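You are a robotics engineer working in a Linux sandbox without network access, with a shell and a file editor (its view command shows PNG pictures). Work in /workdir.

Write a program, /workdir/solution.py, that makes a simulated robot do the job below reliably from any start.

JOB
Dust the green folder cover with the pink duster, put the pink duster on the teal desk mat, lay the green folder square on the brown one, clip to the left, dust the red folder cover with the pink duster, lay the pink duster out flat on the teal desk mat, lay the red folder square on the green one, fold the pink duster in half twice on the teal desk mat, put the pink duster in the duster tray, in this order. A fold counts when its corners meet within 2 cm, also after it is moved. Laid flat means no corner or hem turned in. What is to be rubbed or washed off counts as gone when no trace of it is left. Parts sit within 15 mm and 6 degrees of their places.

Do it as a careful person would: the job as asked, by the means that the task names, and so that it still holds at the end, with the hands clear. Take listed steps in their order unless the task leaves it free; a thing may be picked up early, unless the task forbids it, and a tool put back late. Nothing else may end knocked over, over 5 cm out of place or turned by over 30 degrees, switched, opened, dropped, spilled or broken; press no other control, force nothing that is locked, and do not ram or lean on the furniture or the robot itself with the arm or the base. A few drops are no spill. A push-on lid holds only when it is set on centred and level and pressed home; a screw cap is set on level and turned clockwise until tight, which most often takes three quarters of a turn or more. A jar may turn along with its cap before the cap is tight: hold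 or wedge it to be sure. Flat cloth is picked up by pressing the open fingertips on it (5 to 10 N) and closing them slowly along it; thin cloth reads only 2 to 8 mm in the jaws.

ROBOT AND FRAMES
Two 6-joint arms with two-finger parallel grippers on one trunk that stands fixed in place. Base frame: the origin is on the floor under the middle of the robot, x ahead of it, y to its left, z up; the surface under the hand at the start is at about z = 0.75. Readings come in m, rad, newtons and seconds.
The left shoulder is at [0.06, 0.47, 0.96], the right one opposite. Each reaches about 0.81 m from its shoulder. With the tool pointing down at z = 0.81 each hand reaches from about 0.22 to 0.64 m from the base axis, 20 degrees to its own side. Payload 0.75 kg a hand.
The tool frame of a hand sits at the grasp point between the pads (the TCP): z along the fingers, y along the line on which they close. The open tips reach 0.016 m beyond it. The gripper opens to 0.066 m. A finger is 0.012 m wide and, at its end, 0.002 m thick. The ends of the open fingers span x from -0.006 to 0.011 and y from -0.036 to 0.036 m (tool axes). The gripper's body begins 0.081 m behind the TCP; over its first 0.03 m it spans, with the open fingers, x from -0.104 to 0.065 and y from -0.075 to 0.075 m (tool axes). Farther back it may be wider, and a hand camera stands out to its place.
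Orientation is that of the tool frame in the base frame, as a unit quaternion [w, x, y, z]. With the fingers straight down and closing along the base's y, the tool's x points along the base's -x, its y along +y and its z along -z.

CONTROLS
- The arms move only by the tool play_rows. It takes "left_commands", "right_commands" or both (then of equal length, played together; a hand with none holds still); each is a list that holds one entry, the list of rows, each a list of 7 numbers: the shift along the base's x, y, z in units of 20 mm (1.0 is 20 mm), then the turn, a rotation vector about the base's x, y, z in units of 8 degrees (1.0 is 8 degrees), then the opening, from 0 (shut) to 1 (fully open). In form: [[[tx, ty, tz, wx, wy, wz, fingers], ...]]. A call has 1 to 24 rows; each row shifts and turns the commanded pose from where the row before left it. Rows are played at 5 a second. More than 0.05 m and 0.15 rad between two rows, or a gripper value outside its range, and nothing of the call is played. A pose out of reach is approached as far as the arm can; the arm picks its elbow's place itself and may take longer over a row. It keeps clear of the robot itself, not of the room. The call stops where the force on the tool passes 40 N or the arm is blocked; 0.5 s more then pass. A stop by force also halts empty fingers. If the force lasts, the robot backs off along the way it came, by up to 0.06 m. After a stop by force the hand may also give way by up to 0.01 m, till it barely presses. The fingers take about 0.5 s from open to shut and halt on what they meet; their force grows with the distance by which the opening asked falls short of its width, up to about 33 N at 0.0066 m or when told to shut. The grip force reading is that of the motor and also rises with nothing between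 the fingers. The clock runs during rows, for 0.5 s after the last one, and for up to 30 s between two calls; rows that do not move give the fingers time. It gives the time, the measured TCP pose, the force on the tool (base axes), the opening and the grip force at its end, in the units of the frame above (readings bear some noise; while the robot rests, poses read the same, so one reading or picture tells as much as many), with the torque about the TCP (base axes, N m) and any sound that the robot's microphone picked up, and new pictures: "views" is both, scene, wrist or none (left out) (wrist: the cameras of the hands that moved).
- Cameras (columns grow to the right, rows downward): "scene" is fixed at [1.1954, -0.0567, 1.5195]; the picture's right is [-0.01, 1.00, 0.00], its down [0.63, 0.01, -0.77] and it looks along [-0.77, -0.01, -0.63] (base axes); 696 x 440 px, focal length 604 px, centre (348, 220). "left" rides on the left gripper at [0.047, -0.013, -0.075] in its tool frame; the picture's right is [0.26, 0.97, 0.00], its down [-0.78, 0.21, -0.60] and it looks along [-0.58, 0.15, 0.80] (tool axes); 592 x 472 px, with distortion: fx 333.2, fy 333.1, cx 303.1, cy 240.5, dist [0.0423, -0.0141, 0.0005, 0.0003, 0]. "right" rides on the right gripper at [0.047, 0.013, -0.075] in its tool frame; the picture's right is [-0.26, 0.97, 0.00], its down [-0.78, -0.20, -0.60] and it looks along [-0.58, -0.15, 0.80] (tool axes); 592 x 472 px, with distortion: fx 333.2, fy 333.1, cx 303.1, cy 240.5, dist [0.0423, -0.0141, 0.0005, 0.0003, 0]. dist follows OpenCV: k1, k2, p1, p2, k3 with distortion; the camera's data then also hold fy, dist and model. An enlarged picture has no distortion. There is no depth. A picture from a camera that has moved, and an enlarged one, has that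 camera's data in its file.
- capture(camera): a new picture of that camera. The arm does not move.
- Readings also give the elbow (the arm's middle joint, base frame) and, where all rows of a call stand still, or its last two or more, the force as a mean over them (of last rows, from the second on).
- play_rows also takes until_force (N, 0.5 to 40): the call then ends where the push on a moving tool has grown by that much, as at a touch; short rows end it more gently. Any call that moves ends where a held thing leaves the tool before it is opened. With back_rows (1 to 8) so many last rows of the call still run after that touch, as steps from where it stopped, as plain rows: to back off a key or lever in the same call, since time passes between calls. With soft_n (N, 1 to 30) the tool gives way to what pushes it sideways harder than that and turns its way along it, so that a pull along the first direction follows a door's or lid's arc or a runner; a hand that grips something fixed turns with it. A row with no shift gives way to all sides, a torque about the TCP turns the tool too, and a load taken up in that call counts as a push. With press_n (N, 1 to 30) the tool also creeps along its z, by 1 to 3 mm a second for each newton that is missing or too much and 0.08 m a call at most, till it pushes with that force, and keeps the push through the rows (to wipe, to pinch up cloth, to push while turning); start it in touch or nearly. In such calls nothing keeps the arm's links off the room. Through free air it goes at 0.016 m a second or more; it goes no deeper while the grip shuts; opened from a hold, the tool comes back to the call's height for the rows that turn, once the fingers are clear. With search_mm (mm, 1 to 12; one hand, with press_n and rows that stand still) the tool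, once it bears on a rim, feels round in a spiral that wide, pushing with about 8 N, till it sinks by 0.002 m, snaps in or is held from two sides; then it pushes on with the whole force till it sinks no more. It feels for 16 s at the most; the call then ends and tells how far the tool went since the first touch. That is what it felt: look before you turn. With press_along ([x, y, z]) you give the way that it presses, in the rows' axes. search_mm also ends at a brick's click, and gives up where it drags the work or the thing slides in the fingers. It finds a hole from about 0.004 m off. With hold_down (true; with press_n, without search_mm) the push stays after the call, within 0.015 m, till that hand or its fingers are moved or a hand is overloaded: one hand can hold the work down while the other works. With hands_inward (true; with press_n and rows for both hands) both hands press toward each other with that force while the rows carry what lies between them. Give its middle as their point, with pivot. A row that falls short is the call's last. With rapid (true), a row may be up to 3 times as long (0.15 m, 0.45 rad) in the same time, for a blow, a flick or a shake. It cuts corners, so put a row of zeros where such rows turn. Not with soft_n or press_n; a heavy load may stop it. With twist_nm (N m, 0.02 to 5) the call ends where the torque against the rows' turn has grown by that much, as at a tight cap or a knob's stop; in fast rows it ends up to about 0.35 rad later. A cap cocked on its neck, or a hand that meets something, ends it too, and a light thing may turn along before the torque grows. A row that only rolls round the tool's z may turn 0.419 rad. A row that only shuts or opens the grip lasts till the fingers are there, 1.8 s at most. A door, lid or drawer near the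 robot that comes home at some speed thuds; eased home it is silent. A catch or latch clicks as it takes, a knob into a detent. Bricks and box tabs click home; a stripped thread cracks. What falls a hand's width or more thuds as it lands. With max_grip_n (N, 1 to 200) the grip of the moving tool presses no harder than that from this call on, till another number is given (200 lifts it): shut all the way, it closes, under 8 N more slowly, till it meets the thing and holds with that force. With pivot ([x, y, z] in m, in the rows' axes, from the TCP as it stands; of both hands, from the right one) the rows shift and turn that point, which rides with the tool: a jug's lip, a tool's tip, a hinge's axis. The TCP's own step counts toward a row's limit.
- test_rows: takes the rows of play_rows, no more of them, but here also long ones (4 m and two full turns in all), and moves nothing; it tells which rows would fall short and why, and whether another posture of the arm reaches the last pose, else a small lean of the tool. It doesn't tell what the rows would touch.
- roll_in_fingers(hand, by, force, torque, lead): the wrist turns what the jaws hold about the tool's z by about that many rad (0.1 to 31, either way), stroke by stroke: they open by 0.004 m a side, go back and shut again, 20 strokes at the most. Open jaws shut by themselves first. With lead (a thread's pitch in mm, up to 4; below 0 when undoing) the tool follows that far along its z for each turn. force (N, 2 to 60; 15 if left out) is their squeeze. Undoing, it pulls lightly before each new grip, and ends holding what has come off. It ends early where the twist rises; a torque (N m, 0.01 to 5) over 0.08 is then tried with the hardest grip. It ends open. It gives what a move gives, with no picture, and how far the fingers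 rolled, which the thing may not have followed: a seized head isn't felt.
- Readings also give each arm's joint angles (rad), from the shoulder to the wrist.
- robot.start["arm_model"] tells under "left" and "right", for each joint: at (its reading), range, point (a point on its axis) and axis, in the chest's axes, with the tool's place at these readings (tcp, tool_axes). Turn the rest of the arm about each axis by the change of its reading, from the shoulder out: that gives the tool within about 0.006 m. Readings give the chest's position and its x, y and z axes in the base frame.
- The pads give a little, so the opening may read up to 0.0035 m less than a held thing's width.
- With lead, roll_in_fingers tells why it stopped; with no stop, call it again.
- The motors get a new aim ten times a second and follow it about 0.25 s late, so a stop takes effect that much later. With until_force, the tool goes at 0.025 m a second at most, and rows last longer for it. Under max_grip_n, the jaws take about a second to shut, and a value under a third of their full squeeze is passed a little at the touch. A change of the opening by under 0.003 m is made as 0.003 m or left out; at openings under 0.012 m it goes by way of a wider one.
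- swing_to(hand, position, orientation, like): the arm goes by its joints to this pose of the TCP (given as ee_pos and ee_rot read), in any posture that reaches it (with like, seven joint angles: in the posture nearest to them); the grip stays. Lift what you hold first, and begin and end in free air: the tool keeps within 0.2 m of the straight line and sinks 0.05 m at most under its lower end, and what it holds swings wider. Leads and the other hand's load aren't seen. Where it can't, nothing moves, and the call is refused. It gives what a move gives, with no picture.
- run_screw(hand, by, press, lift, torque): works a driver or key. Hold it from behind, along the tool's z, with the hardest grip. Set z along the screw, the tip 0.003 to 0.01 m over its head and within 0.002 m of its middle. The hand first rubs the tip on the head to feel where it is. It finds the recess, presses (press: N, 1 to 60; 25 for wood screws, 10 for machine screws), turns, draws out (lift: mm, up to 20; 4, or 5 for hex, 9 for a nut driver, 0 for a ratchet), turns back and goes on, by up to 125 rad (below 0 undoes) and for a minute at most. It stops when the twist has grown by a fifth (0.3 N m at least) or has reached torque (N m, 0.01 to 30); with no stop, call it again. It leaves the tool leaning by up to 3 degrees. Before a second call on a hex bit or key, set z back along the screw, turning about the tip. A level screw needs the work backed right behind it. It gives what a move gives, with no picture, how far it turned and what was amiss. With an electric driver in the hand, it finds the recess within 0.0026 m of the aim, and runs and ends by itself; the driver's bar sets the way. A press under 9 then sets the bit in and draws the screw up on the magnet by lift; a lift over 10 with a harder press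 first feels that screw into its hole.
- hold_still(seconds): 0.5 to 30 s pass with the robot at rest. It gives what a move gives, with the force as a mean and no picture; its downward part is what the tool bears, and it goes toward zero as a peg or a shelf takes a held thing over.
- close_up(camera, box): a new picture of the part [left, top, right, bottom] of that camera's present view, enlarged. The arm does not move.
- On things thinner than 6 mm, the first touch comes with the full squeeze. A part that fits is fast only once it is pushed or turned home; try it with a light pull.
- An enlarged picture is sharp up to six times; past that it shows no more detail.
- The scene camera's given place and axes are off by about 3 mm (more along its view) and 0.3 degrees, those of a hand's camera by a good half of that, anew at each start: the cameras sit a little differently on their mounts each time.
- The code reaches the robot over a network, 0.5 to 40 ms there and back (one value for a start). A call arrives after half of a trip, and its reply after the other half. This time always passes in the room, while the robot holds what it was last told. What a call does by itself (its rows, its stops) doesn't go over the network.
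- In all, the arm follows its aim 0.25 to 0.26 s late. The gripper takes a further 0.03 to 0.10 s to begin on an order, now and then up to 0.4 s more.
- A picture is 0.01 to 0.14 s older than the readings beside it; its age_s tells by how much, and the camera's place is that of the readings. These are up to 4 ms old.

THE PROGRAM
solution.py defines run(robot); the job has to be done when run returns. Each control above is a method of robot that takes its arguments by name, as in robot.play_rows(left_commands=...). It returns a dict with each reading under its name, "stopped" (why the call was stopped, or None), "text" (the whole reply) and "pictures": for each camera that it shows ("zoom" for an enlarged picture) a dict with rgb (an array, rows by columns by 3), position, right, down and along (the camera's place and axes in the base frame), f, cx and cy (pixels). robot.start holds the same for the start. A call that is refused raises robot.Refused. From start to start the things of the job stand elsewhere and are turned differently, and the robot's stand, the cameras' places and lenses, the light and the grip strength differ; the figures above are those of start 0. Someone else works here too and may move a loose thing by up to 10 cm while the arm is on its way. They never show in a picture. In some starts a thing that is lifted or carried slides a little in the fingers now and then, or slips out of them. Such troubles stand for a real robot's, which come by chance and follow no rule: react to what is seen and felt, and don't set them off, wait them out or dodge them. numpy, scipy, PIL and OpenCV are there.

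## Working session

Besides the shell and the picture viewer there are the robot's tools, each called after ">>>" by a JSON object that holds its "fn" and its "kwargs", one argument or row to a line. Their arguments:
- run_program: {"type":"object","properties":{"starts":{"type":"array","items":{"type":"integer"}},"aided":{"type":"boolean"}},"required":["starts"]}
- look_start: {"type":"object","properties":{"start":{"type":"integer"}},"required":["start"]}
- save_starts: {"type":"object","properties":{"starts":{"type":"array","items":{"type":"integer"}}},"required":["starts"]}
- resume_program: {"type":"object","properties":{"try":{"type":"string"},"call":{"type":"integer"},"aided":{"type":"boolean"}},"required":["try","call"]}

Start 0 reads:
time_s: 0.0
left_ee_pos: [0.2983, 0.2942, 1.1322]
left_ee_rot: [-0.008, 0.001, 1.0, 0.004]
left_force: [0.0, -0.5, 0.0]
left_torque: [0.04, -0.02, 0.03]
left_gripper_width: 0.066
left_grasp_force: 0.1
left_joint angles: [0.634, -0.173, 0.0, 1.522, 0.002, 1.81, 0.632]
left_elbow: [0.0661, 0.466, 1.2659]
right_ee_pos: [0.2853, -0.0423, 1.0818]
right_ee_rot: [-0.005, -0.004, 1.0, -0.01]
right_force: [-0.4, -0.5, -0.5]
right_torque: [-0.01, 0.01, 0.04]
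right_gripper_width: 0.066
right_grasp_force: 0.2
right_joint angles: [1.086, 0.529, 0.0, 0.728, 0.0, 1.908, 1.079]
right_elbow: [0.154, -0.2909, 1.189]
chest position: [-0.0001, 0.0002, 0.9603]
chest axes: [[1.0, 0.0, 0.0], [0.0, 1.0, 0.0], [0.0, 0.0, 1.0]]
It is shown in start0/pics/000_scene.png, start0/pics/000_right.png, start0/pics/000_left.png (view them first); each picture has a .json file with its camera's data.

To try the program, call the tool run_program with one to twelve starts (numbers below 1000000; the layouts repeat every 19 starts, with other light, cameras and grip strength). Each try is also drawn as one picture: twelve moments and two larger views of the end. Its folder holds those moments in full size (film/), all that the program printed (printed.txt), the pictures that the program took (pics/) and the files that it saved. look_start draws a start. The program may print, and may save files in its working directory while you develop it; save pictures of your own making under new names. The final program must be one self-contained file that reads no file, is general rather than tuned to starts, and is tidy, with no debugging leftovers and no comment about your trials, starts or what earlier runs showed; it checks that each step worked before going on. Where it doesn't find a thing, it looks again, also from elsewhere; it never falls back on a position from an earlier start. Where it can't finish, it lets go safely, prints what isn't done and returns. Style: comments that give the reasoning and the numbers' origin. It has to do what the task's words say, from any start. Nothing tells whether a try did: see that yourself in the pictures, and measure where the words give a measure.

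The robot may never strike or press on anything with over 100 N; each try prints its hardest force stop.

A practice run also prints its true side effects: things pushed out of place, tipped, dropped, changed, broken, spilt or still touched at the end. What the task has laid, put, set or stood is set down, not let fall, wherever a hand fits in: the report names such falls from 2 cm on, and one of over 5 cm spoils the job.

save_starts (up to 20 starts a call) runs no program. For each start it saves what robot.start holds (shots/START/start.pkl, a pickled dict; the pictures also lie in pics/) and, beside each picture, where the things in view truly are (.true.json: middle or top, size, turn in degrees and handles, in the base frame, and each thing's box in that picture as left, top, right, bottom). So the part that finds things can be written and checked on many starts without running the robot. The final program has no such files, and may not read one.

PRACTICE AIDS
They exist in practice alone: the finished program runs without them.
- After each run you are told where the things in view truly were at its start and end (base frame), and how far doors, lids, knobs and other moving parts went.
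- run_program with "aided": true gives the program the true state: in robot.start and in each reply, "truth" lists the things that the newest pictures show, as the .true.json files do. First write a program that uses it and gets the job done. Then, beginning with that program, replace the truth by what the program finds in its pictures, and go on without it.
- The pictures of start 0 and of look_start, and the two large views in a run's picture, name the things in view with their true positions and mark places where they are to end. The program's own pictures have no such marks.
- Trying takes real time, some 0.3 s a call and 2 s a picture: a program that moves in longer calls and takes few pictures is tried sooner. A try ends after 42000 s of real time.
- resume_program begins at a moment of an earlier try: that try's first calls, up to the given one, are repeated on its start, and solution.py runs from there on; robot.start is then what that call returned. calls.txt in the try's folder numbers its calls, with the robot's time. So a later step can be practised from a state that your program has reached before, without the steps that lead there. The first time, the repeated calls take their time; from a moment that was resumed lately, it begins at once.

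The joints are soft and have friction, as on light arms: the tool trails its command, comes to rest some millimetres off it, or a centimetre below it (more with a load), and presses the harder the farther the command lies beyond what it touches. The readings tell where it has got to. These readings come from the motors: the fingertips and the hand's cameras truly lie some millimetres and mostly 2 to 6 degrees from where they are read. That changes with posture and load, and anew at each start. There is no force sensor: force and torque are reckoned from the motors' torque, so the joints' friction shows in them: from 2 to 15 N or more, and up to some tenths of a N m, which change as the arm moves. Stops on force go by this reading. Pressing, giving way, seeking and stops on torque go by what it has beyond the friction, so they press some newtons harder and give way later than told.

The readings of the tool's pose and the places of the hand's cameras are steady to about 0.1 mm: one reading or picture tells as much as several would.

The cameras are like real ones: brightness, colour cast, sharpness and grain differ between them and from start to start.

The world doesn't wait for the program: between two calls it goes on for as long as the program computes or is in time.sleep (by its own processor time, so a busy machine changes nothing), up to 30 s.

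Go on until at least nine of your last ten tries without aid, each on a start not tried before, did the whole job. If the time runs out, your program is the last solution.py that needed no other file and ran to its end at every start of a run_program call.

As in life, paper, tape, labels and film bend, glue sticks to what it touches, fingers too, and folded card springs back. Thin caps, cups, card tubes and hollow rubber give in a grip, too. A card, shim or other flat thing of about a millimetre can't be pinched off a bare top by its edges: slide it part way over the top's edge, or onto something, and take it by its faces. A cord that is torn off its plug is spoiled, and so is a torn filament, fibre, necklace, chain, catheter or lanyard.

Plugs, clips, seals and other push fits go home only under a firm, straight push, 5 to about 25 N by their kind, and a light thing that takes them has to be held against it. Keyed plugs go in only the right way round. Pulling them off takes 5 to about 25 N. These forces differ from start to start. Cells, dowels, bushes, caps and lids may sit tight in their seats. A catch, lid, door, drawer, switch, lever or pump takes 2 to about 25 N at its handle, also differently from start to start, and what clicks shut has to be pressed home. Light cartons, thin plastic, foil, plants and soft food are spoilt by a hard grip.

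```bash
cd /workdir; ls -laR . | head -50; cat start0/pics/*.json; nproc; free -g; python3 -c "import numpy, scipy, cv2, PIL, sys; print(sys.version, numpy.__version__, scipy.__version__, cv2.__version__, PIL.__version__)"; pip list 2>/dev/null
```

```text
.:
total 16
drwxr-xr-x  4 agent agent 4096 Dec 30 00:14 .
drwxr-xr-x 22 root  root  4096 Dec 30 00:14 ..
drwxr-xr-x  2 agent agent 4096 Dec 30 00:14 pics
drwxr-xr-x  3 agent agent 4096 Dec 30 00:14 start0

./pics:
total 8
drwxr-xr-x 2 agent agent 4096 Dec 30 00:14 .
drwxr-xr-x 4 agent agent 4096 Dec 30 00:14 ..

./start0:
total 12
drwxr-xr-x 3 agent agent 4096 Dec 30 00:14 .
drwxr-xr-x 4 agent agent 4096 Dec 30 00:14 ..
drwxr-xr-x 2 agent agent 4096 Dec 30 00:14 pics

./start0/pics:
total 1204
drwxr-xr-x 2 agent agent   4096 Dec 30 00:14 .
drwxr-xr-x 3 agent agent   4096 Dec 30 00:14 ..
-rw-r--r-- 1 agent agent    274 Jan  1  1970 000_left.json
-rw-r--r-- 1 agent agent 418519 Jan  1  1970 000_left.png
-rw-r--r-- 1 agent agent    278 Jan  1  1970 000_right.json
-rw-r--r-- 1 agent agent 376580 Jan  1  1970 000_right.png
-rw-r--r-- 1 agent agent    199 Jan  1  1970 000_scene.json
-rw-r--r-- 1 agent agent 412217 Jan  1  1970 000_scene.png
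{"position": [0.2527, 0.2809, 1.2081], "right": [-0.2546, 0.9669, 0.0123], "down": [0.7848, 0.1992, 0.587], "along": [0.5651, 0.159, -0.8096], "f": 333.2, "cx": 303.1, "cy": 240.5, "fy": 333.1, "dist": [0.0423, -0.0141, 0.0005, 0.0003, 0], "model": "radial", "age_s": 0.118}{"position": [0.2393, -0.0282, 1.1572], "right": [0.248, 0.9685, -0.0217], "down": [0.7838, -0.1874, 0.5921], "along": [0.5694, -0.1639, -0.8056], "f": 333.2, "cx": 303.1, "cy": 240.5, "fy": 333.1, "dist": [0.0423, -0.0141, 0.0005, 0.0003, 0], "model": "radial", "age_s": 0.126}{"position": [1.1954, -0.0567, 1.5195], "right": [-0.0147, 0.9999, 0.0], "down": [0.6329, 0.0093, -0.7742], "along": [-0.7741, -0.0114, -0.6329], "f": 604.4, "cx": 348.0, "cy": 220.0, "age_s": 0.131}2
               total        used        free      shared  buff/cache   available
Mem:               3           0           3           0           0           3
Swap:              0           0           0
3.13.15 (main, Aug  5 2026, 12:25:43) [GCC 15.3.0] 2.3.5 1.16.1 4.12.0 12.3.0
```

View /workdir/start0/pics/000_scene.png

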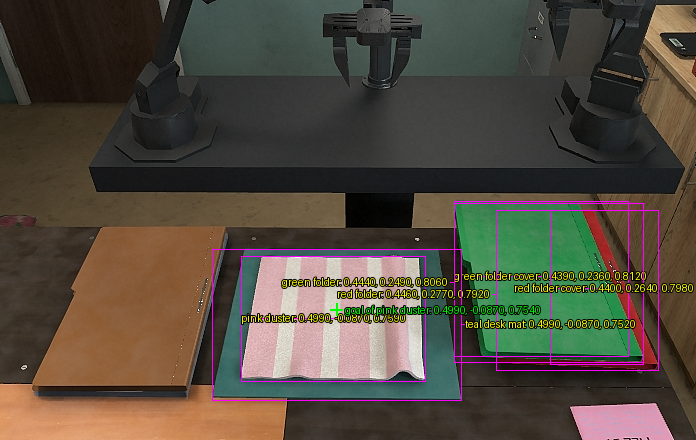

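View /workdir/start0/pics/000_right.png

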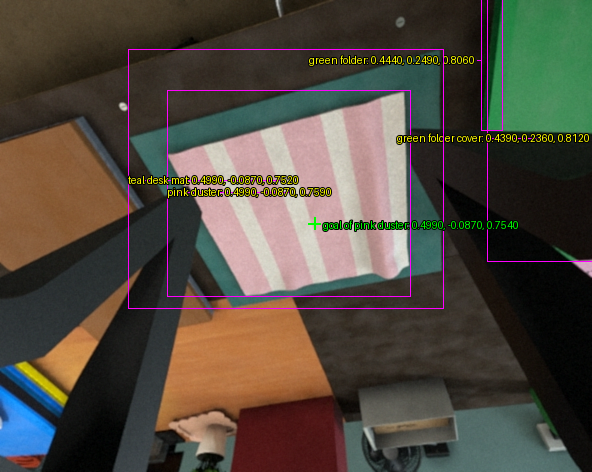

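View /workdir/start0/pics/000_left.png

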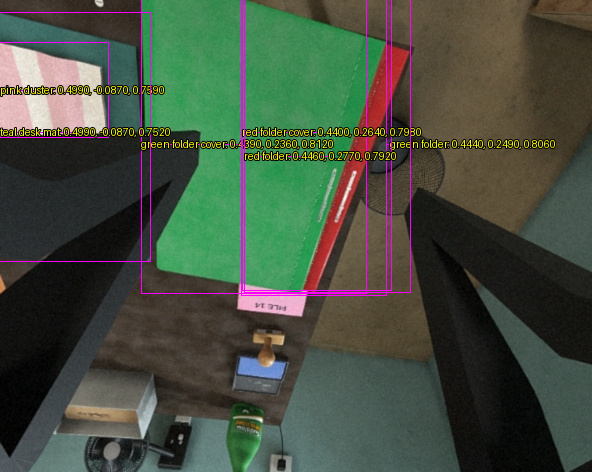

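>>> {"fn": "save_starts", "kwargs": {
  "starts": [0,1,2,3,4,5,6,7,8,9,10,11,12,13,14,15,16,17,18]
}}

```text
shots/0: start.pkl, pics/000_scene.true.json, pics/000_right.true.json, pics/000_left.true.json
shots/1: start.pkl, pics/000_scene.true.json, pics/000_right.true.json, pics/000_left.true.json
shots/2: start.pkl, pics/000_scene.true.json, pics/000_right.true.json, pics/000_left.true.json
shots/3: start.pkl, pics/000_scene.true.json, pics/000_right.true.json, pics/000_left.true.json
shots/4: start.pkl, pics/000_scene.true.json, pics/000_right.true.json, pics/000_left.true.json
shots/5: start.pkl, pics/000_scene.true.json, pics/000_right.true.json, pics/000_left.true.json
shots/6: start.pkl, pics/000_scene.true.json, pics/000_right.true.json, pics/000_left.true.json
shots/7: start.pkl, pics/000_scene.true.json, pics/000_right.true.json, pics/000_left.true.json
shots/8: start.pkl, pics/000_scene.true.json, pics/000_right.true.json, pics/000_left.true.json
shots/9: start.pkl, pics/000_scene.true.json, pics/000_right.true.json, pics/000_left.true.json
shots/10: start.pkl, pics/000_scene.true.json, pics/000_right.true.json, pics/000_left.true.json
shots/11: start.pkl, pics/000_scene.true.json, pics/000_right.true.json, pics/000_left.true.json
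shots/12: start.pkl, pics/000_scene.true.json, pics/000_right.true.json, pics/000_left.true.json
shots/13: start.pkl, pics/000_scene.true.json, pics/000_right.true.json, pics/000_left.true.json
shots/14: start.pkl, pics/000_scene.true.json, pics/000_right.true.json, pics/000_left.true.json
shots/15: start.pkl, pics/000_scene.true.json, pics/000_right.true.json, pics/000_left.true.json
shots/16: start.pkl, pics/000_scene.true.json, pics/000_right.true.json, pics/000_left.true.json
shots/17: start.pkl, pics/000_scene.true.json, pics/000_right.true.json, pics/000_left.true.json
shots/18: start.pkl, pics/000_scene.true.json, pics/000_right.true.json, pics/000_left.true.json
```

```bash
cd /workdir; ls -R shots/0; cat shots/0/pics/000_scene.true.json; echo; cat shots/0/pics/000_right.true.json; echo; python3 -c "
import pickle
d=pickle.load(open('shots/0/start.pkl','rb'))
for k,v in d.items():
    if k=='pictures':
        for c,p in v.items(): print(c,{a:(b if a!='rgb' else b.shape) for a,b in p.items()})
    else: print(k,':',v)
"
```

```text
shots/0:
pics
start.pkl

shots/0/pics:
000_left.json
000_left.png
000_left.true.json
000_right.json
000_right.png
000_right.true.json
000_scene.json
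000_scene.png
000_scene.true.json
{"time_s": 0.0, "things": [{"name": "pink duster", "centre": [0.499, -0.087, 0.759], "corners": [[0.633, -0.233, 0.757], [0.633, 0.045, 0.757], [0.365, 0.058, 0.758], [0.364, -0.234, 0.757]], "top_z": 0.778, "own_corners": [[0.365, 0.058, 0.758], [0.364, -0.234, 0.757], [0.633, -0.233, 0.757], [0.633, 0.045, 0.757]], "lies_open": 0.99, "box": [241, 256, 425, 381]}, {"name": "green folder cover", "centre": [0.439, 0.236, 0.812], "handles": [[0.35, 0.131, 0.812]], "moves": "turns", "axis": [-1.0, 0.03, 0.0], "pivot": [0.447, 0.343, 0.813], "now": -0.0, "shut_open": [0.0, 182.0], "box": [454, 201, 628, 356]}, {"name": "teal desk mat", "top": [0.499, -0.087, 0.754], "size": [0.37, 0.33], "yaw": -90.0}, {"name": "green folder", "centre": [0.444, 0.249, 0.806], "size": [0.233, 0.365, 0.014], "yaw": -92.0, "tilt": 0, "foot_top_z": [0.799, 0.813], "box": [454, 203, 643, 362]}, {"name": "red folder cover", "centre": [0.44, 0.264, 0.798], "handles": [[0.349, 0.161, 0.798]], "moves": "turns", "axis": [-1.0, 0.05, 0.0], "pivot": [0.45, 0.371, 0.799], "now": -0.0, "shut_open": [0.0, 182.0], "box": [550, 210, 643, 364]}, {"name": "red folder", "centre": [0.446, 0.277, 0.792], "size": [0.233, 0.365, 0.014], "yaw": -93.0, "tilt": 0, "foot_top_z": [0.785, 0.799], "box": [496, 210, 658, 370]}, {"name": "teal desk mat", "centre": [0.499, -0.087, 0.752], "size": [0.37, 0.33, 0.004], "yaw": -90.0, "tilt": 0, "foot_top_z": [0.75, 0.754], "box": [212, 249, 461, 400]}]}
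{"time_s": 0.0, "things": [{"name": "pink duster", "centre": [0.499, -0.087, 0.759], "corners": [[0.633, -0.233, 0.757], [0.633, 0.045, 0.757], [0.365, 0.058, 0.758], [0.364, -0.234, 0.757]], "top_z": 0.778, "own_corners": [[0.365, 0.058, 0.758], [0.364, -0.234, 0.757], [0.633, -0.233, 0.757], [0.633, 0.045, 0.757]], "lies_open": 0.99, "box": [167, 90, 410, 296]}, {"name": "green folder cover", "centre": [0.439, 0.236, 0.812], "handles": [[0.35, 0.131, 0.812]], "moves": "turns", "axis": [-1.0, 0.03, 0.0], "pivot": [0.447, 0.343, 0.813], "now": -0.0, "shut_open": [0.0, 182.0], "box": [487, -5, 609, 261]}, {"name": "teal desk mat", "top": [0.499, -0.087, 0.754], "size": [0.37, 0.33], "yaw": -90.0}, {"name": "green folder", "centre": [0.444, 0.249, 0.806], "size": [0.233, 0.365, 0.014], "yaw": -92.0, "tilt": 0, "foot_top_z": [0.799, 0.813], "box": [481, -4, 502, 130]}, {"name": "red folder cover", "centre": [0.44, 0.264, 0.798], "handles": [[0.349, 0.161, 0.798]], "moves": "turns", "axis": [-1.0, 0.05, 0.0], "pivot": [0.45, 0.371, 0.799], "now": -0.0, "shut_open": [0.0, 182.0]}, {"name": "red folder", "centre": [0.446, 0.277, 0.792], "size": [0.233, 0.365, 0.014], "yaw": -93.0, "tilt": 0, "foot_top_z": [0.785, 0.799]}, {"name": "teal desk mat", "centre": [0.499, -0.087, 0.752], "size": [0.37, 0.33, 0.004], "yaw": -90.0, "tilt": 0, "foot_top_z": [0.75, 0.754], "box": [128, 49, 443, 308]}]}
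stopped : None
text : time_s: 0.0
left_ee_pos: [0.2983, 0.2942, 1.1322]
left_ee_rot: [-0.008, 0.001, 1.0, 0.004]
left_force: [0.0, -0.5, 0.0]
left_torque: [0.04, -0.02, 0.03]
left_gripper_width: 0.066
left_grasp_force: 0.1
left_joint angles: [0.634, -0.173, 0.0, 1.522, 0.002, 1.81, 0.632]
left_elbow: [0.0661, 0.466, 1.2659]
right_ee_pos: [0.2853, -0.0423, 1.0818]
right_ee_rot: [-0.005, -0.004, 1.0, -0.01]
right_force: [-0.4, -0.5, -0.5]
right_torque: [-0.01, 0.01, 0.04]
right_gripper_width: 0.066
right_grasp_force: 0.2
right_joint angles: [1.086, 0.529, 0.0, 0.728, 0.0, 1.908, 1.079]
right_elbow: [0.154, -0.2909, 1.189]
chest position: [-0.0001, 0.0002, 0.9603]
chest axes: [[1.0, 0.0, 0.0], [0.0, 1.0, 0.0], [0.0, 0.0, 1.0]]
time_s : 0.0
left_ee_pos : [0.2983, 0.2942, 1.1322]
left_ee_rot : [-0.008, 0.001, 1.0, 0.004]
left_force : [0.0, -0.5, 0.0]
left_torque : [0.04, -0.02, 0.03]
left_gripper_width : 0.066
left_grasp_force : 0.1
left_joint angles : [0.634, -0.173, 0.0, 1.522, 0.002, 1.81, 0.632]
left_elbow : [0.0661, 0.466, 1.2659]
right_ee_pos : [0.2853, -0.0423, 1.0818]
right_ee_rot : [-0.005, -0.004, 1.0, -0.01]
right_force : [-0.4, -0.5, -0.5]
right_torque : [-0.01, 0.01, 0.04]
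right_gripper_width : 0.066
right_grasp_force : 0.2
right_joint angles : [1.086, 0.529, 0.0, 0.728, 0.0, 1.908, 1.079]
right_elbow : [0.154, -0.2909, 1.189]
chest position : [-0.0001, 0.0002, 0.9603]
chest axes : [[1.0, 0.0, 0.0], [0.0, 1.0, 0.0], [0.0, 0.0, 1.0]]
scene {'position': array([ 1.1954, -0.0567,  1.5195]), 'right': array([-0.0147,  0.9999,  0.    ]), 'down': array([ 0.6329,  0.0093, -0.7742]), 'along': array([-0.7741, -0.0114, -0.6329]), 'f': 604.4, 'cx': 348.0, 'cy': 220.0, 'age_s': 0.131, 'rgb': (440, 696, 3)}
right {'position': array([ 0.2393, -0.0282,  1.1572]), 'right': array([ 0.248 ,  0.9685, -0.0217]), 'down': array([ 0.7838, -0.1874,  0.5921]), 'along': array([ 0.5694, -0.1639, -0.8056]), 'f': 333.2, 'cx': 303.1, 'cy': 240.5, 'fy': 333.1, 'dist': array([ 0.0423, -0.0141,  0.0005,  0.0003,  0.    ]), 'model': 'radial', 'age_s': 0.126, 'rgb': (472, 592, 3)}
left {'position': array([0.2527, 0.2809, 1.2081]), 'right': array([-0.2546,  0.9669,  0.0123]), 'down': array([0.7848, 0.1992, 0.587 ]), 'along': array([ 0.5651,  0.159 , -0.8096]), 'f': 333.2, 'cx': 303.1, 'cy': 240.5, 'fy': 333.1, 'dist': array([ 0.0423, -0.0141,  0.0005,  0.0003,  0.    ]), 'model': 'radial', 'age_s': 0.118, 'rgb': (472, 592, 3)}
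arm_model : {'left': {'at': [0.63408, -0.17296, 0.0, 1.5221, 0.00244, 1.81026, 0.63181], 'range': [[-3.05433, 3.05433], [-1.81514, 1.22173], [0.0, 0.0], [0.03491, 3.10669], [-3.05433, 3.05433], [-1.8326, 2.19911], [-3.05433, 3.05433]], 'point': [[0.06, 0.47, -0.048], [0.06, 0.47, 0.0], [0.06, 0.47, 0.0], [0.0657, 0.4658, 0.3058], [0.2229, 0.3502, 0.3497], [0.3015, 0.2924, 0.3717], [0.2998, 0.2933, 0.267]], 'axis': [[0.0, 0.0, -1.0], [0.5925, 0.8056, 0.0], [0.0, 0.0, 0.0], [0.5925, 0.8056, 0.0], [-0.7859, 0.578, -0.2198], [0.5929, 0.8053, -0.0024], [0.0157, -0.0087, 0.9998]], 'slides': [False, False, False, False, False, False, False], 'tcp': [0.2984, 0.2942, 0.172], 'tool_axes': [[-0.9999, 0.002, 0.015], [0.0021, 1.0, 0.0086], [-0.0149, 0.0087, -0.9999]]}, 'right': {'at': [1.08612, 0.52883, 0.0, 0.72815, 0.00087, 1.90764, 1.07844], 'range': [[-3.05433, 3.05433], [-1.81514, 1.22173], [0.0, 0.0], [0.03491, 3.10669], [-3.05433, 3.05433], [-1.8326, 2.19911], [-3.05433, 3.05433]], 'point': [[0.06, -0.47, -0.0481], [0.06, -0.47, 0.0], [0.06, -0.47, 0.0], [0.1545, -0.2906, 0.229], [0.2431, -0.1222, 0.2907], [0.2874, -0.0381, 0.3215], [0.2862, -0.0402, 0.2168]], 'axis': [[0.0, 0.0, 1.0], [-0.8848, 0.4659, 0.0], [0.0, 0.0, 0.0], [-0.8848, 0.4659, 0.0], [0.4432, 0.8417, 0.3086], [-0.885, 0.4657, 0.0008], [-0.0115, -0.0201, -0.9997]], 'slides': [False, False, False, False, False, False, False], 'tcp': [0.2852, -0.0421, 0.1218], 'tool_axes': [[-0.9999, -0.0072, 0.0109], [-0.0074, 0.9998, -0.02], [-0.0107, -0.0201, -0.9997]]}}
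```

```bash
cd /workdir; mkdir -p tmp; python3 -c "
from PIL import Image, ImageDraw
for g in range(0,19,6):
    W=Image.new('RGB',(696*2,440*3))
    for i,s in enumerate(range(g,min(19,g+6))):
        im=Image.open(f'shots/{s}/pics/000_scene.png').convert('RGB'); ImageDraw.Draw(im).text((5,5),str(s),fill=(255,255,0))
        W.paste(im,((i%2)*696,(i//2)*440))
    W.save(f'tmp/m{g}.png')
"
```

```text
(no output)
```

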